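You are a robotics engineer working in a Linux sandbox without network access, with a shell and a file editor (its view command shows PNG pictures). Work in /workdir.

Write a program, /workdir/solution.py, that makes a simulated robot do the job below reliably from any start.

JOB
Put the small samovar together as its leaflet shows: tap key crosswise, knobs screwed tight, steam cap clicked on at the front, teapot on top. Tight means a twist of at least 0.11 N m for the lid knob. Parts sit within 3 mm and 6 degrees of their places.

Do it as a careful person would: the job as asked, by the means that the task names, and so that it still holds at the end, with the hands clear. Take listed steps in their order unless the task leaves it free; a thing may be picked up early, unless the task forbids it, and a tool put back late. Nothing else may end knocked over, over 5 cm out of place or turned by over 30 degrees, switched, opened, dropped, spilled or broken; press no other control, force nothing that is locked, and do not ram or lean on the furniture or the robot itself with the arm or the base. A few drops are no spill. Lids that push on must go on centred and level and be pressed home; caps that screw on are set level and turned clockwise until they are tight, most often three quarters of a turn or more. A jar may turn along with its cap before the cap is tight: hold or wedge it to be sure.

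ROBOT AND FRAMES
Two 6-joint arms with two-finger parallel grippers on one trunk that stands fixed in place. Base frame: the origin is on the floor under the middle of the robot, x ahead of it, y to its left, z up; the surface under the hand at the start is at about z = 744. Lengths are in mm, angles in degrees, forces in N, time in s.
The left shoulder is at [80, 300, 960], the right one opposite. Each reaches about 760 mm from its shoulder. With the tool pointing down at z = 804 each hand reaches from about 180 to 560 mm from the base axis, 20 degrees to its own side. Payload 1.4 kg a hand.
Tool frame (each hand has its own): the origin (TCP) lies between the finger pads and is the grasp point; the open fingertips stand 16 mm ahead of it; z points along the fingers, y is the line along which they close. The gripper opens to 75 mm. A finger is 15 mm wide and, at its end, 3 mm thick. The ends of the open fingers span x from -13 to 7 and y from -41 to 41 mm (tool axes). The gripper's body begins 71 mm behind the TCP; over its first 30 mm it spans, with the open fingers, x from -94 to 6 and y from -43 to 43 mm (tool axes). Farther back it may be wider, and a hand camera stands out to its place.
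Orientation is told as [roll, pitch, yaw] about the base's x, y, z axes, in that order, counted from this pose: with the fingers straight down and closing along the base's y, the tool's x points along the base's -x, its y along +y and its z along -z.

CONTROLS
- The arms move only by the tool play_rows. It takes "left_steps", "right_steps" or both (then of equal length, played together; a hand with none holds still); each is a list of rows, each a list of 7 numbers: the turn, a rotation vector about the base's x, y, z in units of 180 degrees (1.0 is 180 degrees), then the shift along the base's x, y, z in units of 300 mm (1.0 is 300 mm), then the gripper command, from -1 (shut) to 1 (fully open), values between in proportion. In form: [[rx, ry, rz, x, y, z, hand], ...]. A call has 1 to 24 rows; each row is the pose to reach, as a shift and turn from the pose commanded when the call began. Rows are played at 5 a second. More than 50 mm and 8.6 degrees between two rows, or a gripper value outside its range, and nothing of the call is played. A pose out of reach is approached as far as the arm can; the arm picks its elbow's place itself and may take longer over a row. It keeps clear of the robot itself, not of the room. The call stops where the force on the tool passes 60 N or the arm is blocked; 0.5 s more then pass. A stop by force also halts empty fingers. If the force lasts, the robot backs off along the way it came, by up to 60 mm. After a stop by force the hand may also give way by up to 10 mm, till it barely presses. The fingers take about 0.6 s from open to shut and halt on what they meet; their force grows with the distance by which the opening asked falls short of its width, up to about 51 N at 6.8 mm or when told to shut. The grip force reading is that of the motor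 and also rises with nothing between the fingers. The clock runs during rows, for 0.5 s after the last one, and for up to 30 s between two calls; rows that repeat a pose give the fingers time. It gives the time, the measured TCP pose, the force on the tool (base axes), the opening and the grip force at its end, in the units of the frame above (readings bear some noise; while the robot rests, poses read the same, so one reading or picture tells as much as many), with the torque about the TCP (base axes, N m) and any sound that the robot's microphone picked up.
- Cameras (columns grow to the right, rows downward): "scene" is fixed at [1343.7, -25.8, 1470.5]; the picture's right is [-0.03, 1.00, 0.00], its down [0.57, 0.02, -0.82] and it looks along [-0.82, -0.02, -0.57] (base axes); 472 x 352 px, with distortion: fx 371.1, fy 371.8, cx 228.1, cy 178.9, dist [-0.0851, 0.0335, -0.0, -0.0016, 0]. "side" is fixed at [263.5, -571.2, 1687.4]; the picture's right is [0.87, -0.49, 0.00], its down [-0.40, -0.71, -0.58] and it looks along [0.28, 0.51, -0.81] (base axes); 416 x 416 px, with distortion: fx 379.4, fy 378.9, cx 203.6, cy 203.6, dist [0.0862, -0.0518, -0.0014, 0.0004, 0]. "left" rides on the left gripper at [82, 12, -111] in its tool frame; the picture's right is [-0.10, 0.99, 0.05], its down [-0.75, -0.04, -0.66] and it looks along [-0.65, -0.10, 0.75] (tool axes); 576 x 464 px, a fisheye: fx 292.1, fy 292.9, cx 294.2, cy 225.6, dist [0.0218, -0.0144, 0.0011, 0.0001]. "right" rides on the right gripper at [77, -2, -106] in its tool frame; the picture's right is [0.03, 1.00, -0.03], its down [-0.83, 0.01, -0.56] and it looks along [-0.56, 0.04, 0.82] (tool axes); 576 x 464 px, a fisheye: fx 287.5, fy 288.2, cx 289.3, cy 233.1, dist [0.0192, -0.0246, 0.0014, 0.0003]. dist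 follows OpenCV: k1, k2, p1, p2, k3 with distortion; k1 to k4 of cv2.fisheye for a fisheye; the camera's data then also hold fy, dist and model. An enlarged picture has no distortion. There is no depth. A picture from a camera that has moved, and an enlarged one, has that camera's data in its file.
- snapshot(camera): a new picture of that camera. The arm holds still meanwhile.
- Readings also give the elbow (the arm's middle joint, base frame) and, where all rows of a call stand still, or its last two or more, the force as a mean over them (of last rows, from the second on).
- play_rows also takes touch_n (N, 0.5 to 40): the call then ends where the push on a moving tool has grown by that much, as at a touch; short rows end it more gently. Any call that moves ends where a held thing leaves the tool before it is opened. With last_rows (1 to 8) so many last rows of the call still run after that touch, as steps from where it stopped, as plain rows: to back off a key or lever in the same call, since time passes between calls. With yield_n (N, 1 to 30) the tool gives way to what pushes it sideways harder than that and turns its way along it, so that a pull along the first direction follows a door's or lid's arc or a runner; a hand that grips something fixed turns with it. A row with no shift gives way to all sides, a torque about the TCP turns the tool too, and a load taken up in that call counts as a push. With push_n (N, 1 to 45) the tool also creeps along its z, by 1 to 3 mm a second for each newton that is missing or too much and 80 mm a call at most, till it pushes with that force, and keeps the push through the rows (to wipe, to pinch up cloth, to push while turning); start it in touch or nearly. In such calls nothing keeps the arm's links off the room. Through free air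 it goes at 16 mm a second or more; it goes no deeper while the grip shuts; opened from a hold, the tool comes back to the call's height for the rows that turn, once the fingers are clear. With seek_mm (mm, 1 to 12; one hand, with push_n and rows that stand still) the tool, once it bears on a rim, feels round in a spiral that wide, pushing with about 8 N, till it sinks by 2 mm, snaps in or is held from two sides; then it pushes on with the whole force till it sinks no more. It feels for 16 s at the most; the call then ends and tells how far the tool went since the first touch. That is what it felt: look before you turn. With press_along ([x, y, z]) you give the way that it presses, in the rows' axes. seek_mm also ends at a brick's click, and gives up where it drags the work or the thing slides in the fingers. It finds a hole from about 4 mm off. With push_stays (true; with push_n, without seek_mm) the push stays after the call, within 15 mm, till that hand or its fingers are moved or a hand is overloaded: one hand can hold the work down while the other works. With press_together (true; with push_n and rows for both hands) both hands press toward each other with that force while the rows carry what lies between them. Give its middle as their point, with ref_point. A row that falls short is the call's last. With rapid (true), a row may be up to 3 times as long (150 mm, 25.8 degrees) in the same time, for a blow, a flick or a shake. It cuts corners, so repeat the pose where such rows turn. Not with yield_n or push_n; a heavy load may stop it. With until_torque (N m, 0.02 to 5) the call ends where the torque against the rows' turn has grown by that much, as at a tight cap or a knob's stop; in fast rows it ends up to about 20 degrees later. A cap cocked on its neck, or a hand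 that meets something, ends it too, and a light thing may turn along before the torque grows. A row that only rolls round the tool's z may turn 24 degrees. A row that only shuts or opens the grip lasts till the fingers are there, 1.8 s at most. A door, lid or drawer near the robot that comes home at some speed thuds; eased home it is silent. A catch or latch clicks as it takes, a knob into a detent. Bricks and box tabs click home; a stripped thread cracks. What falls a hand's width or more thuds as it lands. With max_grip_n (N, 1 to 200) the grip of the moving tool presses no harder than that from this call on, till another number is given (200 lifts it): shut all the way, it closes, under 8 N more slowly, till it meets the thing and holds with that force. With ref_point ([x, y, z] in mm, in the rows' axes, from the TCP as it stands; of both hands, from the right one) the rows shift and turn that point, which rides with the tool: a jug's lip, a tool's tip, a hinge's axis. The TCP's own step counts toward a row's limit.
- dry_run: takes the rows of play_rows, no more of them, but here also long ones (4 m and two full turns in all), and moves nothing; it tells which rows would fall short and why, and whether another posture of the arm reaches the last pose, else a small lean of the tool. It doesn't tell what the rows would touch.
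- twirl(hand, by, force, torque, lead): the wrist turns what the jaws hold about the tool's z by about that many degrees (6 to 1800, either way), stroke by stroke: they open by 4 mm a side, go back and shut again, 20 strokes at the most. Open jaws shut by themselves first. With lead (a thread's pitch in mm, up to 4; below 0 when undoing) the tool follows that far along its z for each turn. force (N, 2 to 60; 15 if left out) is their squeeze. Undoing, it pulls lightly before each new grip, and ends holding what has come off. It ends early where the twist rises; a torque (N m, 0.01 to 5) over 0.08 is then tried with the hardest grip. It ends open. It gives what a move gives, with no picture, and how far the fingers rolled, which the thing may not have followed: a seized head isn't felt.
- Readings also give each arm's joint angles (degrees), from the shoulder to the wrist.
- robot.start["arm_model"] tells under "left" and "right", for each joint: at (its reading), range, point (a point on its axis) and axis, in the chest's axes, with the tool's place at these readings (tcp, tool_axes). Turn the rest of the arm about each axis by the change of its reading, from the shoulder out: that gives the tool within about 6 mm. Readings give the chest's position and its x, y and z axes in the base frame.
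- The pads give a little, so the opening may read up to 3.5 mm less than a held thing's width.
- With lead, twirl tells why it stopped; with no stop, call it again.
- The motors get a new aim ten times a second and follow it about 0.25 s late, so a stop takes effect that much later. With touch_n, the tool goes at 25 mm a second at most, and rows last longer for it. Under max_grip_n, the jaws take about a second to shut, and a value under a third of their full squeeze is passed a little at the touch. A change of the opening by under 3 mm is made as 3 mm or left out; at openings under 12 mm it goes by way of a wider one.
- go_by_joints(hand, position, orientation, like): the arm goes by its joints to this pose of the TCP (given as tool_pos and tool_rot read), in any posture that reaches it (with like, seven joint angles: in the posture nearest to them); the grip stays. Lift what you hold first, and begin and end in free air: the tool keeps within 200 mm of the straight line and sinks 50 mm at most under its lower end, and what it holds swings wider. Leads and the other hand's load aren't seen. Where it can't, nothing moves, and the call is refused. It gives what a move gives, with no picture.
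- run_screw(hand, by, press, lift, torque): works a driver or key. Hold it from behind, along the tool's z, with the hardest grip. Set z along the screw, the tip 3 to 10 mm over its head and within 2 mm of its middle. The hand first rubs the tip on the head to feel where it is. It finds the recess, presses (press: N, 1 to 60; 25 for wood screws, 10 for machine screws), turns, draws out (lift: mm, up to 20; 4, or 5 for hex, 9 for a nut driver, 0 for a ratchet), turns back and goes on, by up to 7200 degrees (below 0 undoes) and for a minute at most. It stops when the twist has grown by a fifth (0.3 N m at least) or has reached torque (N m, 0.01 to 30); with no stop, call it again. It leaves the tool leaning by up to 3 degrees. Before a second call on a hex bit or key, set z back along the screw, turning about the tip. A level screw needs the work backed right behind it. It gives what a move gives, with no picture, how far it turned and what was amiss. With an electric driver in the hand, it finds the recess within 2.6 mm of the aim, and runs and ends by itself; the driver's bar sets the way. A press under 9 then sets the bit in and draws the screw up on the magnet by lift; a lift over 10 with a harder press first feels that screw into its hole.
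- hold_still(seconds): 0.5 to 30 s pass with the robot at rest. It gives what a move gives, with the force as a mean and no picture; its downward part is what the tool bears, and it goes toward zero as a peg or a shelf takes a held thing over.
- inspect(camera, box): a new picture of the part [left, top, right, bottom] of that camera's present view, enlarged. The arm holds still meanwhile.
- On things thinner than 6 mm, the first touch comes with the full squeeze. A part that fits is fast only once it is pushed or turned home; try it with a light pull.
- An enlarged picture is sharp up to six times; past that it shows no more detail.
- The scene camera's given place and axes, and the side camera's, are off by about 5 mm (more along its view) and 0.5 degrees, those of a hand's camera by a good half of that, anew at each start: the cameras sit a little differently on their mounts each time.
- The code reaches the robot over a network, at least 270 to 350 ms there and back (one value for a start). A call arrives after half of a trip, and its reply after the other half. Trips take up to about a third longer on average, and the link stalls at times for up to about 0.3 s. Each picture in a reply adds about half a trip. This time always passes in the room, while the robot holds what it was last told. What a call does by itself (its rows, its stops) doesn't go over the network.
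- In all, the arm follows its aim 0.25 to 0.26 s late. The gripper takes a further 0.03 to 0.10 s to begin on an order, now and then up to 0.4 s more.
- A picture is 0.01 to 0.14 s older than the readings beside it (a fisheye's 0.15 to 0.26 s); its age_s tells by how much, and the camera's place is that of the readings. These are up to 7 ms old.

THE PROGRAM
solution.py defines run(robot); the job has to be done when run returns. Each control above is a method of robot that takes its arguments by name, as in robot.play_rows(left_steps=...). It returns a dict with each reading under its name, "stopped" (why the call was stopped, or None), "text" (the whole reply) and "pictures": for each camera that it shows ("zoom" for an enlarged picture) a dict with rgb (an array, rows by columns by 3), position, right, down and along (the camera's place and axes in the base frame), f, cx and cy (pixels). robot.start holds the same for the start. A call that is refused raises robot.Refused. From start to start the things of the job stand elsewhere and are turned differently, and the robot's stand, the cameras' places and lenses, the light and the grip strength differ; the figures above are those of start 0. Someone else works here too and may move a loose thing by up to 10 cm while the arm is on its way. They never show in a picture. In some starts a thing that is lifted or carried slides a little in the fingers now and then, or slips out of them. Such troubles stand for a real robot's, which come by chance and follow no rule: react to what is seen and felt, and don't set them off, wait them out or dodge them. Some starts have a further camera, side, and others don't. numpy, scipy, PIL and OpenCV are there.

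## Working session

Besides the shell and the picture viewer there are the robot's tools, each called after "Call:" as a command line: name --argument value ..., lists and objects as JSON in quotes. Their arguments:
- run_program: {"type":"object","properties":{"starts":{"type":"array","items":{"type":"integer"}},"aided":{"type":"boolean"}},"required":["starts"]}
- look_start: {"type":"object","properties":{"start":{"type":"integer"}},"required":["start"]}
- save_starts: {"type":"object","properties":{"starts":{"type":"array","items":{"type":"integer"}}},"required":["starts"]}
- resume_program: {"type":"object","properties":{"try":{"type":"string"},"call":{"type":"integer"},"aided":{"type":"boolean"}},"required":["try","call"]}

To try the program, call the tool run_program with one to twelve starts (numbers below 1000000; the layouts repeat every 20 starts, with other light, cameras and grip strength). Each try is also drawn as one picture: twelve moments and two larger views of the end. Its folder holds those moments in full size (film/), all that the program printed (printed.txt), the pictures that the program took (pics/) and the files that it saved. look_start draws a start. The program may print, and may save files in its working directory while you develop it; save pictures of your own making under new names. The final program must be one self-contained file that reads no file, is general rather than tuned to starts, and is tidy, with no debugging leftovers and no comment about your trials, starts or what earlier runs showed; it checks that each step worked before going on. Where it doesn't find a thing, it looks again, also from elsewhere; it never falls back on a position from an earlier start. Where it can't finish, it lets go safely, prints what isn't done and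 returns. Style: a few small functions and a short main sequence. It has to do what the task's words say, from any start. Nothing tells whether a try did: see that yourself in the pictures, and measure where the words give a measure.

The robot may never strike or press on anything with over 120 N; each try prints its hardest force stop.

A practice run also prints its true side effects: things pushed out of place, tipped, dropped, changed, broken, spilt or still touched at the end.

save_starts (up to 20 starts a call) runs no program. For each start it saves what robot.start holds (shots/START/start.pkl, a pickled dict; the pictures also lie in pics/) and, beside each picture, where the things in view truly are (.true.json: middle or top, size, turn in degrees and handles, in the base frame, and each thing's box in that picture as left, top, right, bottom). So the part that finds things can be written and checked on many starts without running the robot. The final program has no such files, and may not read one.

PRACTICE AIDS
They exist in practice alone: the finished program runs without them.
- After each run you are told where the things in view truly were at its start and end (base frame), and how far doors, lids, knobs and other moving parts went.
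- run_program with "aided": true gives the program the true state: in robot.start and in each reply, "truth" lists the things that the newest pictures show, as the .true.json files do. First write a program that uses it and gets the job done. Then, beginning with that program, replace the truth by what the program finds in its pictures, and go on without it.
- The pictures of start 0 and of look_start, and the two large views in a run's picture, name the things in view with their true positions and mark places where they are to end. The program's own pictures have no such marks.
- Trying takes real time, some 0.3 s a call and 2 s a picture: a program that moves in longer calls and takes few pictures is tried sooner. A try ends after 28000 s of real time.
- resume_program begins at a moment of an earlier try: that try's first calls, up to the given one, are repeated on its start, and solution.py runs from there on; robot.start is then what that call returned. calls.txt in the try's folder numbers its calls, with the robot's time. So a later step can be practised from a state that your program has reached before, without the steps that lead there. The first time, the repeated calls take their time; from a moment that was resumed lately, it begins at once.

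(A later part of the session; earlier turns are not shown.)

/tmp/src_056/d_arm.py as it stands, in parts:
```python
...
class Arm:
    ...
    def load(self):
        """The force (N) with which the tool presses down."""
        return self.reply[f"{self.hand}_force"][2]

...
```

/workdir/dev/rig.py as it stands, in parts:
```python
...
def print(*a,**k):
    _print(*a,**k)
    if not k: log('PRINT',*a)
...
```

View /workdir/runs/056_start124/film.png

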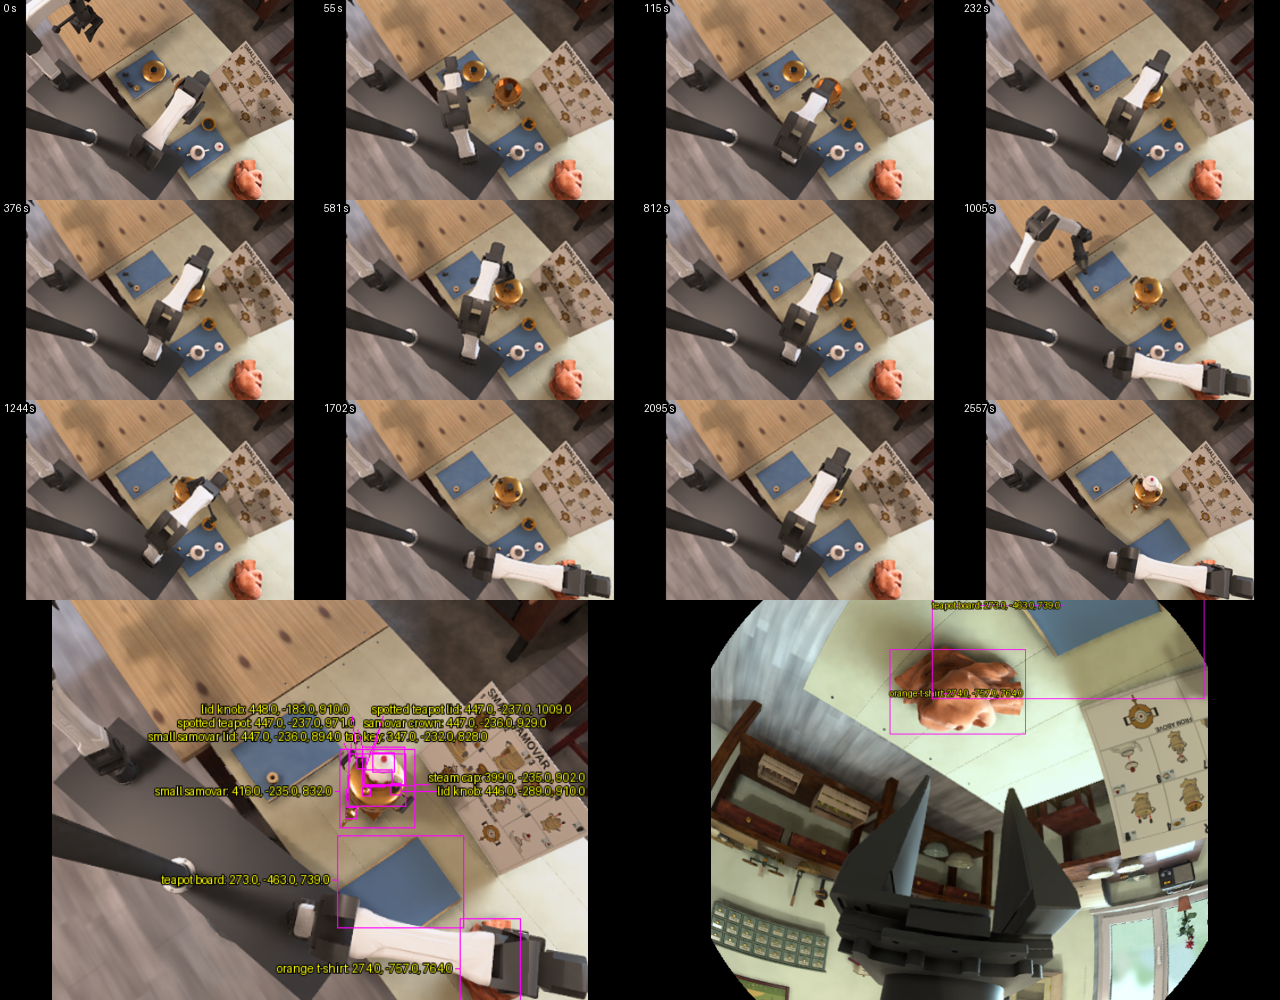

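View /workdir/runs/056_start125/film.png

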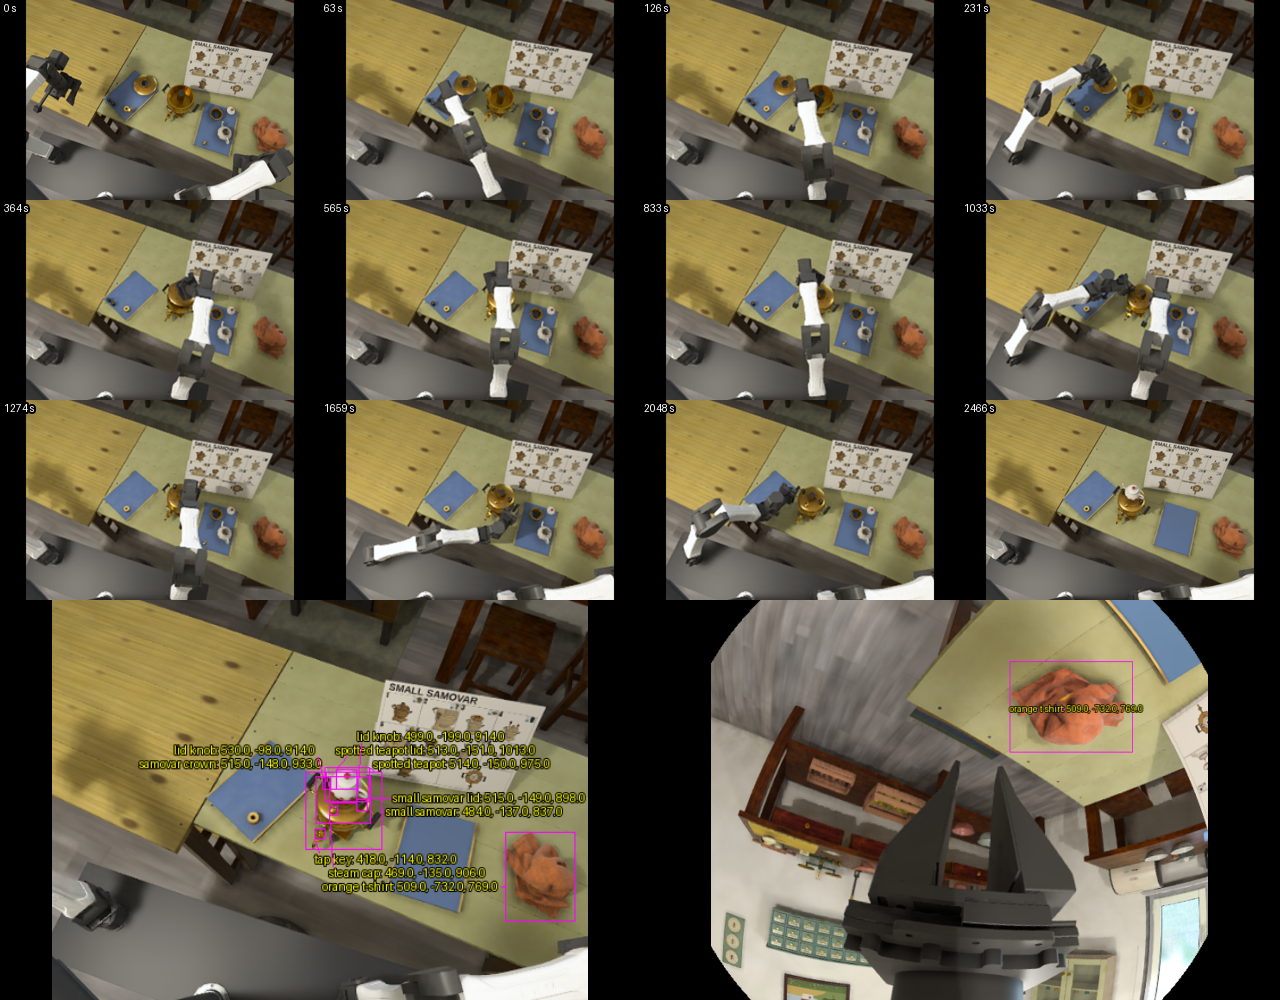

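```bash
cd /workdir && cat src/h_steps.py
```

```text
# ---------------------------------------------------------------- handling

TIGHT = 0.11  # N m


def parking(arm):
    return aimed(65 * arm.side, 25, [230, 630 * arm.side, 1060])


def make_way(arm):
    """Takes an arm from its starting pose up and out of the cameras' view."""
    up = aimed(heading(arm.pose[:3, 3] - arm.base), 25, [*arm.pose[:2, 3], 1060])
    arm.follow(glide([arm.pose, up, aimed(30 * arm.side, 25, [370, 480 * arm.side, 1060]), parking(arm)], arm.base), 45)


def travel(bench, arm, goal):
    """Takes a hand to a goal by a clear way."""
    arm.follow(route(bench, arm, goal), 40)


def parked(arm):
    return norm(gap(arm.pose, parking(arm))[:3]) < 60


def park(bench, arm):
    if not parked(arm):
        travel(bench, arm, parking(arm))


def take_stock(bench):
    """Clears the view and finds everything. If the fixed cameras miss the samovar, the hands look over the table too."""
    for arm in bench.arms:
        make_way(arm)
    for k, arm in enumerate(bench.arms):
        with contextlib.suppress(Trouble):
            return survey(bench, bench.arms[:k])
        travel(bench, arm, aimed(-50 * arm.side, 45, [350, 200 * arm.side, 1060]))
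    survey(bench, bench.arms)


def overlook(bench, arm, turn):
    """Takes a hand to where its camera has the whole samovar in view."""
    base = bench.body.pose[:3, 3]
    bearing = heading(base - arm.base) + turn
    tools = np.array([aimed(bearing, 35, base + rot(bearing * UP) @ [-back, 0, 290]) for back in range(120, 400, 10)])
    travel(bench, arm, tools[np.minimum(posture(arm.base, tools)[0], 6).argmax()])


def get_bearings(bench, arm):
    """Learns an arm's errors from two looks at the samovar, before it goes near anything."""
    for turn in (25, -20):
        overlook(bench, arm, turn)
        if arm.finger_match < 0.33:
            arm.find_fingers()
        if see(bench, arm, bench.body, 45, 85 if bench.key.done else 180).match > FAIR:
            arm.knows_errors = True


def clasp(arm, thing, tool, width):
    """Shuts the fingers on a thing, at a tool pose close by. Gives the thing's pose in the tool's frame."""
    if not arm.settle(tool, 1.0):
        raise Trouble("the fingers have met something")
    hold, arm.width = inv(arm.pose) @ thing.pose, width
    arm.set_grip(0, max_grip_n=thing.squeeze)
    if abs(arm.opening + 1.5 - width) > 3.5:
        raise Trouble(f"the fingers have missed the {thing.name}")
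    return hold


def take_hold(arm, thing, tool, width):
    arm.hold = clasp(arm, thing, tool, width)
    arm.held = thing


def straddle(arm, thing, tool, width):
    """Lays the fingers, some way apart, onto a thing."""
    arm.set_grip(width, max_grip_n=thing.squeeze)
    if not arm.settle(raised(tool, 4), 1.0):
        raise Trouble("the fingers have met something")
    arm.creep(raised(tool, -1))
    arm.held, arm.hold, arm.width = thing, inv(tool) @ thing.pose, width


def lookout(bench, place):
    """The arm and the tool pose that give the clearest view of a place on the table."""
    options, obstacles = [], bench.obstacles(with_boards=False)
    for arm in bench.arms:
        tools = np.array([aimed(heading(place - arm.base) + turn, lean, place) @ shift(-18, 0, -172)
                          for turn in range(-80, 81, 20) for lean in range(-30, 51, 10)])
        sight = place + np.linspace(0.15, 0.9, 12)[:, None] * ((tools @ arm.mount)[:, None, :3, 3] - place)
        room = np.minimum(posture(arm.base, tools)[0], clearance(bench, arm, tools, WIDE_OPEN, obstacles)[:, 0] - 15)
        merit = room + 0.3 * distance_of(sight, np.zeros(12), obstacles) - 20 * tools[:, 2, 2] - norm(place - arm.base) / 50
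        options += [(m, arm, tool) for m, tool in zip(merit[room > 4], tools[room > 4])]
    return max(options, key=lambda option: option[0], default=(0, None, None))[1:]


def call_up(bench, arm):
    """Gets an arm ready for work, and the other one out of its way."""
    if not bench.other(arm).claim:
        park(bench, bench.other(arm))
    if not arm.knows_errors:
        get_bearings(bench, arm)


def seek(bench, thing):
    """Looks for a missing part with the hands' cameras, in the likeliest places first."""
    hints = [*thing.last_near, thing.home.pose[:3, 3]]
    places = [np.r_[hints[0][:2] + [x, y], bench.level] for x in range(-360, 361, 120) for y in range(-600, 601, 120)]
    places.sort(key=lambda place: min(norm((place - hint)[:2]) for hint in hints))
    places = [p for p in places if 170 < p[0] < 720 and norm((p - bench.body.pose[:3, 3])[:2]) > 45]
    for place in bench.ledges(thing) + places[:14]:
        arm, tool = lookout(bench, place)
        if arm:
            call_up(bench, arm)
            travel(bench, arm, tool)
            if find_nearby(bench, arm, thing, place, 90):
                return
    raise Trouble("it is nowhere to be seen")


def make_out(bench, arm, thing, reach):
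    """Finds a thing with the camera of a hand that has come for it."""
    if thing is bench.body:
        spot(bench, arm, thing, reach, 25)
    elif thing.seated:
        misfit(bench, arm, thing, reach)
    elif see(bench, arm, thing, reach, 180).match < FAIR:
        if not any(find_nearby(bench, arm, thing, thing.centre, wider) for wider in (45, 120)):
            thing.not_at.append(thing.centre)
            thing.lose(thing.centre)
            raise Trouble("it is not where it was")
    thing.sure = True


def misfit(bench, arm, thing, reach=15.0):
    """Looks at a seated part and at what it sits on. Gives the angle by which it is turned from its place."""
    for at_parent, at_thing in [((reach, 25), (6, 25)), ((45, 85), (35, 180))][not thing.sure:]:
        spot(bench, arm, thing.parent, *at_parent)
        if see(bench, arm, thing, *at_thing, anchor=False).match > FAIR:
            break
    else:
        if not (thing.sure or thing.done or thing.tight):
            thing.lose(thing.centre)
        thing.sure = False
        raise Trouble("it is not to be seen on its seat")
    error, fast = gap(thing.goal, thing.pose), thing.done or thing.tight or thing.fastens and thing.sure
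    thing.sure = True
    if norm(error[:3]) > 6 + thing.rest * thing.fastens and not fast:
        thing.seated = False
        raise Trouble("it does not sit in its place")
    return wrap(error[5], thing.period) if thing.period else 0


def visit(bench, thing, planner):
    """Brings a hand, with open fingers, to where it sees the grasp that a planner picks. Gives the planner's move."""
    move = planner(bench, thing)
    if move.cost > 50:
        raise OutOfReach(f"no grasp of the {thing.name} is in reach")
    call_up(bench, move.arm)
    travel(bench, move.arm, vantage(thing.pose @ move.grasp, move.width))
    move.arm.set_grip(move.width + PLAY)
    return move


def approach(bench, thing, planner):
    """Brings a hand just short of the grasp that a planner picks. Gives the planner's move."""
    for reach in (25, 15, 15, 15, 15):
        expected, move = thing.pose, visit(bench, thing, planner)
        arm = move.arm
        make_out(bench, arm, thing, reach)
        tools = np.array([thing.pose @ move.grasp])
        room = min(posture(arm.base, tools)[0][0], clearance(bench, arm, tools, arm.grip, [])[0, 0] + 6)
        if norm(gap(expected, thing.pose)) < 5 and room > 1:
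            break
    else:
        raise Trouble("it does not lie still")
    travel(bench, arm, backed_off(thing.pose @ move.grasp, move.width, 26))
    arm.settle(backed_off(thing.pose @ move.grasp, move.width, 22), 2.0)
    if see(bench, arm, thing).match < FAIR:
        raise Trouble("it is not to be seen from close by")
    arm.creep(backed_off(thing.pose @ move.grasp, move.width, 20))
    return move


def pick(bench, thing):
    """Takes a part up for its next move, and gives that move."""
    move = approach(bench, thing, plan)
    take_hold(move.arm, thing, thing.pose @ move.grasp, move.width)
    thing.seated = False
    move.arm.rise(32)
    see_held(bench, move.arm, 6)
    return move


def let_go(arm):
    """Takes back any push and opens the fingers."""
    if arm.held and not arm.held.seated:
        arm.held.pose = arm.pose @ arm.hold
    arm.held, arm.claim = None, []
    arm.ease()
    arm.set_grip(arm.width + PLAY)


def release(arm):
    """Lets go and draws the hand back."""
    if arm.held or arm.grip == 0:
        let_go(arm)
    arm.creep(arm.pose, backed_off(arm.pose, arm.width, 30), vantage(arm.pose, arm.width))


def set_down(bench, arm, goals):
    """Sets the held thing down at the easiest of some poses."""
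    _, goal = min((placing(bench, arm, T, 30, {0: 0}) for T in goals or [arm.held.pose]), key=lambda option: option[0])
    travel(bench, arm, raised(goal, 25) @ inv(arm.hold))
    see_held(bench, arm, 6)
    arm.settle(raised(goal, 10) @ inv(arm.hold), 1.2)
    arm.lower(goal @ inv(arm.hold), 12)
    release(arm)


def line_up(bench, arm):
    """Brings the held part just over its seat. Gives the pose that it is to have there."""
    thing = arm.held
    turn = inv(thing.goal) @ seating(bench, arm)[1]

    def over(height):
        return raised(thing.goal @ turn, thing.depth + height) @ inv(arm.hold)

    travel(bench, arm, over(30))
    for reach, turns in [(20, 30)] + 3 * [(5, 0)]:
        if see_held(bench, arm, 8).match < FAIR and see_held(bench, arm, 15).match < FAIR:
            raise Trouble("it is not to be seen between the fingers")
        spot(bench, arm, thing.parent, reach, turns, (thing.goal[:3, 3] + thing.depth * UP, 35))
        in_line = reach == 5 and norm(gap(arm.pose, over(7))[:2]) < 2.5
        arm.settle(over(7), 0.7 if in_line else 1.2)
        if in_line:
            break
    return thing.goal @ turn


def sink(arm, tool):
    """Lowers the held part till the tool is at a pose, rubbing it round where it is held up. Gives the height left."""
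    left, before = arm.lower(tool), np.inf
    while 2.5 < left < before - 1.5:
        arm.rub(raised(tool, left), 2.5)
        left, before = gap(tool, arm.pose)[2], left
        if left < before - 1.5:
            left = arm.lower(tool)
    if left < 4 and not arm.held.loose_fit:
        arm.rub(tool, 0)
    return gap(tool, arm.pose)[2]


def insert(bench, arm):
    """Sets the held part into its seat, as far as it goes without force."""
    thing = arm.held
    for attempt, distance in enumerate((0, 0, 1.5, 1.5, 1.5, 2.5, 2.5, 2.5)):
        aside = shift(*(rot(137.5 * attempt * UP) @ [distance, 0, 0]))
        goal = raised(line_up(bench, arm), thing.rest)
        left = sink(arm, aside @ goal @ inv(arm.hold))
        if left < 2.5:
            thing.pose, thing.seated = goal, True
            return
        arm.rise(max(thing.depth - thing.rest - left, 0) + 14)
    raise Trouble("it does not go into its seat")


def seat(bench, thing):
    """Takes a loose part to its seat, by way of stopovers if need be. Gives the arm that has set it there."""
    if thing.pose is None:
        seek(bench, thing)
    arm = bench.holder(thing)
    if arm and seating(bench, arm)[0] > 30:
        set_down(bench, arm, stopovers(bench, thing))
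    for _ in range(4):
        if not bench.holder(thing):
            move = pick(bench, thing)
            if move.stopover is not None:
                set_down(bench, move.arm, [move.stopover])
    arm = bench.holder(thing)
    if not arm:
        raise Trouble("no grasp suits its seat")
    insert(bench, arm)
    release(arm)
    return arm


def steady(bench, part, planner):
    """Has one hand hold the samovar by a handle, for the other one to work at a part."""
    move = approach(bench, bench.body, partial(plan_hold, part=part, planner=planner))
    tool = bench.body.pose @ move.grasp
    clasp(move.arm, bench.body, tool, move.width)
    move.arm.claim = [tool, vantage(tool, move.width)]


def draw_closer(bench, near_enough):
    """Slides the samovar by a handle toward where the hands reach it best, if it is far from there."""
    if norm(bench.body.pose[:2, 3] - HANDY) > near_enough:
        move = approach(bench, bench.body, plan_drag)
        hold = clasp(move.arm, bench.body, bench.body.pose @ move.grasp, move.width)
        move.arm.creep(move.stopover @ inv(hold))
        bench.update(bench.body, move.stopover)
        release(move.arm)


def stroke(bench, arm, sweep, drift):
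    """Turns the held knob clockwise and leads it back by its drift. Near the thread's end it goes in short steps and
    braces the lid against turning along. Tells whether the twist has stayed well over TIGHT."""
    knob, start = arm.held, arm.pose
    angle, excess, last = 0, 0.0, knob.turned >= FREE_THREAD
    brace, against = 1.0 * last, unit(np.cross(UP, knob.centre - bench.lid.centre))
    while angle < sweep + 12 * (excess > 0):
        step = sweep if not last else 2 if excess else 6
        path = [shift(*(-drift * a / sweep)) @ about(knob.centre, -a * UP) @ start for a in range(angle, angle + step + 1, 2)]
        arm.creep(*path, push=steadying(bench, knob, 7) + brace * against)
        angle, knob.turned = angle + step, knob.turned + step
        brace = np.clip(brace + 0.25 * gap(arm.pose, path[-1])[:3] @ against, -2, 6)
        excess = max(excess + arm.twist - 1.5 * TIGHT, 0) * last
        if excess > 0.15:
            return True
    return False


def wind(bench, knob, end):
    """Turns a knob on its stud, stroke by stroke, till it is tight or has turned by end degrees in all. Gives the arm."""
    move = approach(bench, knob, plan_strokes)
    arm, place = move.arm, knob.centre
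    while True:
        take_hold(arm, knob, knob.pose @ move.grasp, move.width)
        knob.tight = stroke(bench, arm, min(move.sweep, end - knob.turned), (knob.centre - place)[:2])
        if knob.tight or knob.turned >= end:
            release(arm)
            return arm
        let_go(arm)
        arm.follow([about(knob.centre, -a * UP) @ knob.pose @ move.grasp for a in range(move.sweep, -1, -5)], 9)
        if see(bench, arm, knob, anchor=False).match < FAIR:
            raise Trouble("it is not to be seen on its stud")


def screw_tight(bench, knob):
    """Runs a knob down its stud, then tightens it. Gives the arm."""
    if knob.turned < FREE_THREAD:
        wind(bench, knob, FREE_THREAD)
    steady(bench, knob, plan_strokes)
    arm = wind(bench, knob, knob.turned + FREE_THREAD)
    if not knob.tight:
        knob.sure = False
        raise Trouble("it does not come tight")
    knob.pose = knob.goal
    return arm


def press_home(bench, cap):
    """Presses the steam cap onto its vent, harder and harder till it clicks. Gives the arm.

    The grip slackens along with the push, so that the fingers cannot prise the cap off again.
    """
    if cap.presses:
        draw_closer(bench, 80)
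    if not cap.presses % 2:
        steady(bench, cap, plan_press)
    move = approach(bench, cap, plan_press)
    arm, engage = move.arm, straddle if move.width == ASTRIDE else take_hold
    engage(arm, cap, cap.pose @ move.grasp, move.width)
    tool, way, cap.presses = raised(arm.pose, -2), steadying(bench, cap, 1), cap.presses + 1
    limit = hardest_push(arm.base, tool, cap.centre, way)
    forces = np.linspace(0, limit, int(limit / 4) + 2)
    for reached in forces[1:]:
        arm.play(arm.rows([tool], 4, reached * way))
        if bench.clicked and reached > 6 or arm.load > 46:
            break
    for force in forces[forces < reached][::-1]:
        arm.play(arm.rows([tool], 4, force * way), max_grip_n=round(force + 4))
    release(arm)
    if not bench.clicked:
        raise Trouble("it has not clicked on")
    cap.pose = cap.goal
    return arm


def straighten(bench, thing, turn):
    """Turns a seated part about its axis. Any but the key is raised a little for that, and centred. Gives the arm."""
    lifted = thing is not bench.key
    step = np.r_[gap(thing.pose, thing.goal)[:2] * lifted, 0, 0, 0, turn]
    move = approach(bench, thing, partial(plan_turn, turn=turn))
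    arm, start = move.arm, raised(thing.pose, 1.5 * lifted)
    take_hold(arm, thing, thing.pose @ move.grasp, move.width)
    if thing.loose_fit:
        see_held(bench, arm)
    path = [moved(start, share * step) @ inv(arm.hold) for share in np.linspace(0, 1, 8)]
    arm.creep(*path)
    arm.settle(path[-1], 0.7 if thing.loose_fit else 1.0)
    bench.update(thing, moved(thing.pose, step))
    release(arm)
    return arm


def sweep_round(bench, key):
    """Turns the seated key farther than a hand can turn with it: one finger pushes a wing along. Gives the arm."""
    move = approach(bench, key, plan_sweep)
    arm, tool, wing = move.arm, key.pose @ move.grasp, key.pose[:3, 0]
    across, ahead = tool[:3, 1], np.cross(tool[:3, 1], UP)
    aside = -7.5 * across * np.sign(across @ (wing * (wing @ ahead) + 0.3 * bench.body.pose[:3, 1]))
    start = shift(*(aside - 26 * ahead)) @ tool
    arm.creep(raised(start, 20))
    arm.set_grip(25)
    arm.settle(start, 1.0)
    arm.creep(shift(*(aside + 4 * ahead)) @ tool)
    key.pose = key.pose @ spin(gap(key.pose, key.goal)[5])
    take_hold(arm, key, tool, 6)
    release(arm)
    return arm


def check_seat(bench, arm, thing):
    """Makes sure that a part sits in its place, and sets it straight if need be."""
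    leeway = 1.2 if thing.done else 1.0
    for _ in range(9):
        if thing is bench.pot:
            overlook(bench, arm, 0)
        turn = misfit(bench, arm, thing)
        if max(abs(turn) / thing.turn_tolerance, norm(gap(thing.goal, thing.pose)[:2]) / thing.shift_tolerance) < leeway:
            if not thing.loose_fit:
                bench.update(thing, thing.goal @ spin(turn))
            return
        leeway = min(leeway + 0.15 * (abs(turn) < 15), 1.45)
        far_off = thing is bench.key and abs(turn) > 45
        arm = sweep_round(bench, thing) if far_off else straighten(bench, thing, -np.clip(turn, -35, 35))
    raise Trouble("it does not sit straight")


def install(bench, thing):
    """Puts a part in its place, makes it fast and checks it."""
    arm = None if thing.seated else seat(bench, thing)
    if thing in bench.knobs and not thing.tight:
        arm = screw_tight(bench, thing)
    if thing is bench.cap and not bench.clicked:
        arm = press_home(bench, thing)
    check_seat(bench, arm or visit(bench, thing, plan_turn).arm, thing)
    for part in thing.disturbs:
        check_seat(bench, visit(bench, part, plan_turn).arm, part)
    for arm in bench.arms:
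        if arm.claim:
            release(arm)


def withdraw(bench, arm):
    """Frees a hand from what it is at, and takes it out of the way."""
    for attempt in range(5):
        with contextlib.suppress(Trouble, bench.robot.Refused):
            if parked(arm):
                return arm.find_aim()
            if attempt % 2 or arm.held and not arm.held.seated:
                arm.rise(arm.held.depth + 15 if arm.held else 40)
            elif arm.held or arm.grip == 0 or clearance(bench, arm, arm.pose[None], arm.opening, bench.obstacles())[0, 0] < 12:
                release(arm)
            park(bench, arm)


def persist(bench, thing):
    """Installs a part. After any trouble the hands withdraw, and everything is looked for anew."""
    too_far = False
    while not thing.done:
        try:
            if too_far:
                draw_closer(bench, 150)
            install(bench, thing)
            thing.done = True
        except (Trouble, bench.robot.Refused) as trouble:
            print(f"{thing.name}: {trouble}")
            thing.failures, too_far = thing.failures + 1, isinstance(trouble, OutOfReach)
            if thing.failures > 6:
                raise
            for arm in sorted(bench.arms, key=lambda arm: len(arm.claim)):
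                withdraw(bench, arm)
            survey(bench)


def finish(bench):
    """Puts back what a hand still holds, takes the hands clear and tells what is not done."""
    for arm in bench.arms:
        with contextlib.suppress(Trouble, bench.robot.Refused):
            if arm.held and not arm.held.seated:
                set_down(bench, arm, stopovers(bench, arm.held))
        withdraw(bench, arm)
    missing = [thing.name for thing in bench.parts if not thing.done]
    print("Not done: " + ", ".join(missing) if missing else "The samovar is put together.")


def run(robot):
    bench = Bench(robot)
    try:
        take_stock(bench)
        for thing in bench.parts:
            persist(bench, thing)
    except (Trouble, robot.Refused) as trouble:
        print(f"Giving up: {trouble}")
    finish(bench)
```

```bash
cd /workdir && ls shots | head -30; python3 - <<'E'
import json,glob
f=sorted(glob.glob('shots/4/pics/*scene*.true.json'))
print(f)
d=json.load(open(f[0]))
print(json.dumps(d)[:3500])
E
```

```text
0
1
10
11
12
13
14
15
16
17
18
19
2
20
21
22
23
24
25
26
27
28
29
3
30
31
32
33
34
35
['shots/4/pics/000_scene.true.json']
{"time_s": 0.0, "things": [{"name": "small samovar", "centre": [412.0, -231.0, 832.0], "size": [211.0, 205.0, 199.0], "yaw": -101.0, "tilt": 0, "foot_top_z": [733.0, 932.0], "box": [247, 125, 306, 186]}, {"name": "tap key", "centre": [315.0, 17.0, 772.0], "size": [32.0, 19.0, 58.0], "yaw": -110.0, "tilt": 0, "foot_top_z": [743.0, 801.0], "box": [183, 140, 190, 150]}, {"name": "small samovar lid", "centre": [461.0, 8.0, 758.0], "size": [141.0, 141.0, 32.0], "yaw": -74.0, "tilt": 0, "foot_top_z": [742.0, 774.0], "box": [197, 100, 239, 138]}, {"name": "samovar crown", "centre": [395.0, -425.0, 761.0], "size": [72.0, 72.0, 38.0], "yaw":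 -163.0, "tilt": 0, "foot_top_z": [742.0, 780.0], "box": [298, 204, 323, 227]}, {"name": "spotted teapot", "centre": [237.0, -468.0, 772.0], "size": [125.0, 78.0, 60.0], "yaw": -39.0, "tilt": 0, "foot_top_z": [742.0, 802.0], "box": [269, 250, 309, 278]}, {"name": "spotted teapot lid", "centre": [337.0, -542.0, 757.0], "size": [47.0, 47.0, 30.0], "yaw": -96.0, "tilt": 0, "foot_top_z": [742.0, 772.0], "box": [319, 248, 334, 263]}, {"name": "lid knob", "centre": [341.0, 126.0, 753.0], "size": [23.0, 23.0, 35.0], "yaw": -49.0, "tilt": 90, "foot_top_z": [742.0, 765.0], "box": [163, 119, 174, 126]}, {"name": "lid knob", "centre": [308.0, 65.0, 753.0], "size": [23.0, 23.0, 35.0], "yaw": 78.0, "tilt": 90, "foot_top_z": [742.0, 765.0], "box": [170, 135, 181, 146]}, {"name": "steam cap", "centre": [193.0, -379.0, 751.0], "size": [19.0, 19.0, 19.0], "yaw": -151.0, "tilt": 0, "foot_top_z": [742.0, 761.0], "box": [253, 253, 259, 259]}, {"name": "teapot board", "centre": [272.0, -463.0, 739.0], "size": [210.0, 270.0, 12.0], "yaw": -108.0, "tilt": 0, "foot_top_z": [733.0, 745.0], "box": [238, 210, 348, 309]}, {"name": "samovar lid board", "centre": [412.0, 47.0, 748.0], "size": [210.0, 270.0, 30.0], "yaw": -106.0, "tilt": 0, "foot_top_z": [733.0, 763.0], "box": [151, 80, 251, 170]}]}
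```

```bash
cd /workdir && wc -l runs/056_start124/calls.txt && grep -n -i "stop" runs/056_start124/calls.txt | head; sed -n 1,12p runs/056_start124/calls.txt | cut -c1-260; echo; grep -n -i "stop" runs/056_start125/calls.txt | head; cat tools/pp.py; cat tools/tr.sh; cat dev/r1.py; cat tools/build.sh
```

```text
976 runs/056_start124/calls.txt
1 0.2 s snapshot
2 0.7 s inspect
3 1.4 s snapshot
4 1.9 s inspect
5 5.9 s play_rows
6 9.6 s play_rows
7 9.9 s inspect
8 11.3 s inspect
9 12.7 s inspect
10 14.0 s inspect
11 15.8 s inspect
12 16.6 s inspect

"""pp.py [sSIZE] run:n,n : the program's own pictures of a plain run"""
import sys,cv2,json,numpy as np
sys.path.insert(0,'/workdir/dev')
from vis import tile
ims=[]; size=400
for a in sys.argv[1:]:
    if a[0]=='s': size=int(a[1:]); continue
    run,ns=a.split(':')
    for n in ns.split(','):
        p=f'/workdir/runs/{run.replace("_","_start")}/pics/{int(n):03d}_zoom'; im=cv2.imread(p+'.png')[...,::-1]; j=json.load(open(p+'.json'))
        k=size/max(im.shape[:2]); im=cv2.resize(im,None,fx=k,fy=k,interpolation=cv2.INTER_AREA)
        if j['down'][2]>0: im=im[::-1,::-1]
        im=im.copy(); cv2.putText(im,n,(4,16),0,.55,(255,255,0),2); ims.append(im); print(n,j['position'],np.round(j['along'],2),np.round(j['down'],2))
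tile(ims,'/tmp/o.jpg',min(1600//size,len(ims)),1)
#!/bin/bash
# tr.sh run from to [grep]
awk -v a=$2 -v b=$3 '$1>=a && $1<=b' /workdir/runs/${1/_/_start}/trace.txt | grep -E "${4:-.}" | sed 's/  */ /g; s/ slack \[[^]]*\]//; s/ sag \[[^]]*\]//; s/ t0//g' | cut -c1-${5:-170}
def run(robot):
    trial(robot)
#!/bin/bash
cd /workdir
cat src/[a-z]_*.py "$@" > solution.py
python -c "import solution"
```

```bash
cd /workdir && cat src/d_arm.py
```

```text
# ---------------------------------------------------------------- arms

DOWN = np.diag([-1.0, 1.0, -1.0])
LIMITS = np.array([[-148, -88, 24, -88, 2, -118], [173, 118, 175, 88, 178, 118]])
UPPER_ARM, FOREARM, WRIST, HAND_LENGTH, HAND_OFFSET = 264.0, 252.2, 74.0, 166.3, 44.0
STIFFNESS = np.radians([80, 80, 80, 10, 10, 10]) * 1000  # N mm per degree
QUIVER = np.array([0.35, 0.85, -0.85, -1.1, 0.5, 0.4])  # degrees that shake each joint free of its friction
WIDE_OPEN = 75.0
FINGERTIP = np.array([3.5, 0, 15.5])  # the corner that is lowest when the fingers lean forward


def aimed(bearing, lean, at=(0, 0, 0)):
    """A tool pose with level jaws, whose fingers point down and lean forward by lean toward a bearing."""
    return pose(rot(bearing * UP) @ rot([0, -lean, 0]) @ DOWN, at)


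def posture(base, T):
    """For tool poses T of the arm at base: the degrees left to the nearest joint limit, the places of the elbow and
    the wrist's two hinges, and the axes of the wrist's three joints."""
    x, z = T[..., :3, 0], T[..., :3, 2]
    hinge = T[..., :3, 3] - HAND_OFFSET * x - HAND_LENGTH * z - base
    out = unit(hinge * [1, 1, 0])
    across = np.cross(UP, out)
    pitch = np.arctan2(-z[..., 2], (z * out).sum(-1))
    ahead = out * np.cos(pitch)[..., None] - UP * np.sin(pitch)[..., None]
    wrist = hinge - WRIST * ahead
    r, h = (wrist * out).sum(-1) - 20, wrist[..., 2]
    bend = np.arccos(np.clip((r * r + h * h - UPPER_ARM ** 2 - FOREARM ** 2) / (2 * UPPER_ARM * FOREARM), -1, 1))
    lift = np.arctan2(h, r) + np.arctan2(FOREARM * np.sin(bend), UPPER_ARM + FOREARM * np.cos(bend))
    elbow = out * (20 + UPPER_ARM * np.cos(lift))[..., None] + UP * (UPPER_ARM * np.sin(lift))[..., None]
    pin = np.cross(across, ahead)
    roll = np.arctan2((np.cross(pin, x) * z).sum(-1), (pin * x).sum(-1))
    swivel = np.arctan2(out[..., 1], out[..., 0]) * -np.sign(base[1])
    sway = np.arcsin(np.clip((z * across).sum(-1), -1, 1))
    joints = np.degrees(np.stack([swivel, -lift, bend, pitch + lift - bend, sway, roll], -1)) + [0, 90, 13.8, -13.8, 90, 0]
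    room = np.minimum((joints - LIMITS[0]) * [1, 1, 0.5, 1, 1, 1], LIMITS[1] - joints).min(-1)
    return room, base + np.stack([elbow, wrist, hinge], -2), np.stack([across, pin, z], -1)


def joint_axes(base, T):
    """A point on each joint's axis, and the axes, from the shoulder out."""
    _, (elbow, wrist, hinge), axes = posture(base, T)
    across, pin, z = axes.T
    points = [base, base + 20 * np.cross(across, UP), elbow, wrist, hinge, hinge]
    return np.array(points), np.array([UP, across, across, across, pin, z])


def bent(base, T, angles):
    """A tool pose after the joints have turned on by some angles."""
    for point, axis, angle in reversed(list(zip(*joint_axes(base, T), angles))):
        T = about(point, angle * axis) @ T
    return T


def yielding(base, T, point, force):
    """By how many degrees the soft joints give way when the tool exerts a force at a point."""
    points, axes = joint_axes(base, T)
    return (np.cross(point - points, force) * axes).sum(1) / STIFFNESS


def hardest_push(base, T, point, way):
    """The force (N) along a way beyond which the joints give way so far that the robot takes the arm for blocked."""
    angles = yielding(base, T, point, 40 * way)
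    return 40 * min(28 / abs(angles).max(), 205 / norm(gap(T, bent(base, T, angles))[:3]), 1.5)


def glide(poses, base, length=8.0, angle=2.0):
    """Closely spaced poses through the given ones. The tool turns about the upright as the arm's joints allow."""
    path = [poses[0]]
    for A, B in zip(poses, poses[1:]):
        middle = heading(A[:3, 3] + B[:3, 3] - 2 * base)
        turn = wrap(heading(B[:, 1]) - 90 - middle) - wrap(heading(A[:, 1]) - 90 - middle)
        rest = rotvec(rot(-turn * UP) @ B[:3, :3] @ A[:3, :3].T)
        count = int(max(norm(B[:3, 3] - A[:3, 3]) / length, np.hypot(turn, norm(rest)) / angle)) + 1
        share = np.arange(1, count + 1)[:, None] / count
        stretch = np.tile(np.eye(4), (count, 1, 1))
        stretch[:, :3, :3] = rot(share * turn * UP) @ rot(share * rest) @ A[:3, :3]
        stretch[:, :3, 3] = A[:3, 3] + share * (B[:3, 3] - A[:3, 3])
        path += list(stretch)


class Arm:
    """One arm with its camera. Its pose is the motors' reading, put right by what its pictures have shown."""

    def __init__(self, robot, hand, sounds):
        self.robot, self.hand, self.sounds = robot, hand, sounds
        self.side = 1 if hand == "left" else -1
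        self.shoulder = np.array([60.0, 300.0 * self.side, 960.0])
        self.offset, self.slack, self.doubt = np.zeros(3), np.zeros(6), np.diag([0, 0.8, 0.8, 2.5, 2, 2.5]) ** 2
        self.held, self.hold, self.width, self.grip, self.knows_errors = None, None, 0.0, WIDE_OPEN, False
        self.claim = []  # the tool poses that are kept free for this arm while it holds the samovar
        self.take_in(robot.start)
        self.aim, self.sag, self.push = self.read, np.zeros(6), np.zeros(3)
        self.lens = Lens(robot.snapshot(camera=hand)["pictures"][hand])
        self.mount = self.told_mount = inv(self.read) @ self.lens.pose
        self.finger_match = 0.15
        self.find_fingers()

    def find_fingers(self):
        """Puts the camera's place on the hand right by where it sees the fingers."""
        picture = self.look(self.pose[:3, 3], 58)
        (shape, T), = picture.blockers
        picture.blockers = []
        fit = fit_near(picture, shape, [T], 10, [3, 3, 3, 0.2, 0.2, 0.2], grain=0.015)
        if fit.match > self.finger_match:
            self.mount, self.finger_match = inv(fit.pose) @ T @ self.mount, fit.match

    def take_in(self, reply):
        turn = Rotation.from_euler("xyz", reply[f"{self.hand}_tool_rot"], degrees=True).as_matrix()
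        self.read = pose(turn @ DOWN, reply[f"{self.hand}_tool_pos"])
        self.opening, self.reply = reply[f"{self.hand}_opening"], reply

    @property
    def base(self):
        return self.shoulder + self.offset

    @property
    def pose(self):
        return shift(*self.offset) @ bent(self.shoulder, self.read, self.slack)

    def aim_for(self, T, push):
        """The pose to command, so that the soft joints bring the tool to T, bear the held thing and push with a force."""
        point, force = apply(T, FINGERTIP), push
        if self.held:
            point, force = (T @ self.hold)[:3, 3], push + self.held.weight * UP
        return moved(shift(*-self.offset) @ bent(self.base, T, yielding(self.base, T, point, force) - self.slack), self.sag)

    @property
    def twist(self):
        """The torque (N m) against a clockwise turn about the upright."""
        return self.reply[f"{self.hand}_moment"][2]

    @property
    def load(self):
        """The force (N) with which the tool presses down."""
        return self.reply[f"{self.hand}_force"][2]

    def learn_level(self, up, spread):
        """Learns the joints' errors from a direction that was seen and is known to be the upright."""
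        axes, before = joint_axes(self.shoulder, self.read)[1].T[:2], self.pose
        self.doubt = self.doubt + np.diag([0, 0, 0, 0.02, 0.02, 0.02])
        error, weight = rotvec(swing(up, UP))[:2], np.linalg.inv(axes @ self.doubt @ axes.T + spread)
        if error @ weight @ error < 12:
            gain = self.doubt @ axes.T @ weight
            self.slack, self.doubt = self.slack + gain @ error, self.doubt - gain @ axes @ self.doubt
            self.offset = self.offset - gap(before, self.pose)[:3]

    def play(self, aims, **options):
        """Commands poses, one to a row."""
        steps = np.array([gap(self.aim, T) for T in aims])
        rows = np.c_[steps[:, 3:] / 180, steps[:, :3] / 300, np.full(len(aims), 2 * self.grip / WIDE_OPEN - 1)]
        self.take_in(self.robot.play_rows(**{f"{self.hand}_steps": rows.tolist()}, **options))
        cut_short = self.reply["stopped"] or "out of reach" * ("out of reach" in self.reply["text"])
        self.aim, self.push = (self.read, np.zeros(3)) if cut_short else (aims[-1], self.push)
        self.sounds += re.findall("snap|pop", " ".join(re.findall("heard:.*", self.reply["text"])))
        if self.held and (self.opening < 0.4 * self.width or "left the tool" in cut_short):
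            self.held.slip((self.pose @ self.hold)[:3, 3])
            self.held = None
            raise Trouble("it has slipped out of the fingers")
        if cut_short:
            raise Trouble(f"the {self.hand} arm has stopped short: {cut_short}")

    def rows(self, path, pace, push=np.zeros(3)):
        """The aims that take up a push and lead along a path by up to pace mm a row, with a gentle start and end."""
        ramp, self.push = np.linspace(self.push, push, int(norm(push - self.push) / 2) + 1)[1:], push
        aims = [self.aim] + [self.aim_for(path[0], force) for force in ramp] + [self.aim_for(T, push) for T in path]
        sizes = [gap(A, B) for A, B in zip(aims, aims[1:])]
        way = np.r_[0, np.cumsum([max(norm(s[:3]) / pace, norm(s[3:]) / min(pace, 7.5), 1e-6) for s in sizes])]
        speeds = np.ones(int(way[-1]) + 2)
        speeds[[0, -1]] = 0.5
        marks = np.interp(np.cumsum(speeds) / speeds.sum() * way[-1], way, np.arange(len(way)))
        return [moved(aims[k], sizes[k] * (m - k)) for m in marks for k in [min(int(m), len(sizes) - 1)]]

    def follow(self, path, pace):
        rows = self.rows(path, pace)
        for first in range(0, len(rows), 22):
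            self.play(rows[first:first + 22])

    def rise(self, height):
        """Moves straight up by some height, or by as much of it as the joints allow."""
        path = glide([self.pose, raised(self.pose, height)], self.base, 4)
        room = posture(self.shoulder, np.array([self.aim_for(T, np.zeros(3)) for T in path]))[0]
        self.follow(path[room >= min(room[0], 0)], 9)

    def creep(self, *path, push=np.zeros(3), pace=5.0):
        """Moves slowly along a short path. A fading quiver of the joints brings the tool to rest in spite of their friction."""
        rows = self.rows(path, pace, push)
        rows += [rows[-1]] * 13
        rows = [bent(self.shoulder, T, QUIVER * (-1) ** k * min(k / 15, 1)) for k, T in enumerate(rows[::-1])][::-1]
        for last in range((len(rows) - 1) % 24 + 1, len(rows) + 1, 24):
            self.play(rows[max(last - 24, 0):last])

    def ease(self):
        """Takes back any push."""
        self.follow([self.pose], 7)

    def find_aim(self):
        """After a stop the commanded pose is not known. In free air it is told by where the arm comes to rest."""
        self.creep(self.pose)
        self.aim = self.aim_for(self.pose, self.push)

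    def settle(self, T, within=0.7):
        """Moves to a pose close by and learns by how much the soft joints fall short. Tells whether the way was free."""
        before = self.sag
        for _ in range(5):
            self.creep(T)
            error = gap(self.pose, T)
            if norm(error[:2]) < within and abs(error[2]) < 1.3 * within and norm(error[3:]) < within:
                break
            self.sag = self.sag + error * (0.9 if norm(error[:3]) > 2 else 0.6)
            if norm((self.sag - before)[:3]) > 14:
                self.sag = before
                self.ease()
                return False
        return True

    def lower(self, T, beyond=0.0):
        """Lowers the tool to a pose, or up to some way beyond it, till it is held up. Gives the height that is left."""
        height = gap(T, self.pose)[2]
        while height > -beyond and gap(T, self.pose)[2] < height + 3:
            height = max(height - 4.5, -beyond)
            self.creep(raised(T, height))
        return gap(T, self.pose)[2]

    def rub(self, T, radius):
        """Pushes down lightly while the tool spirals out from a pose and back to it."""
        spiral = [shift(*(rot(a * UP) @ [radius * np.sin(np.radians(a / 4)), 0, 0])) @ T for a in range(0, 721, 30)]
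        self.creep(*spiral, push=-2.5 * UP, pace=1.2)

    def set_grip(self, opening, **options):
        before, self.grip = self.grip, float(np.clip(opening, 0, WIDE_OPEN))
        if options or self.grip != before:
            self.play([self.aim], **options)

    def look(self, point, radius):
        """An enlarged picture of a ball, which knows where the camera and the fingers are."""
        picture = enlarge(self.robot, self.hand, self.lens, apply(inv(self.pose @ self.mount), point), radius)
        self.read = picture.pose @ inv(self.told_mount)
        picture.pose = self.pose @ self.mount
        picture.blockers = [(fingers(round(self.opening)), self.pose)]
        return picture
```

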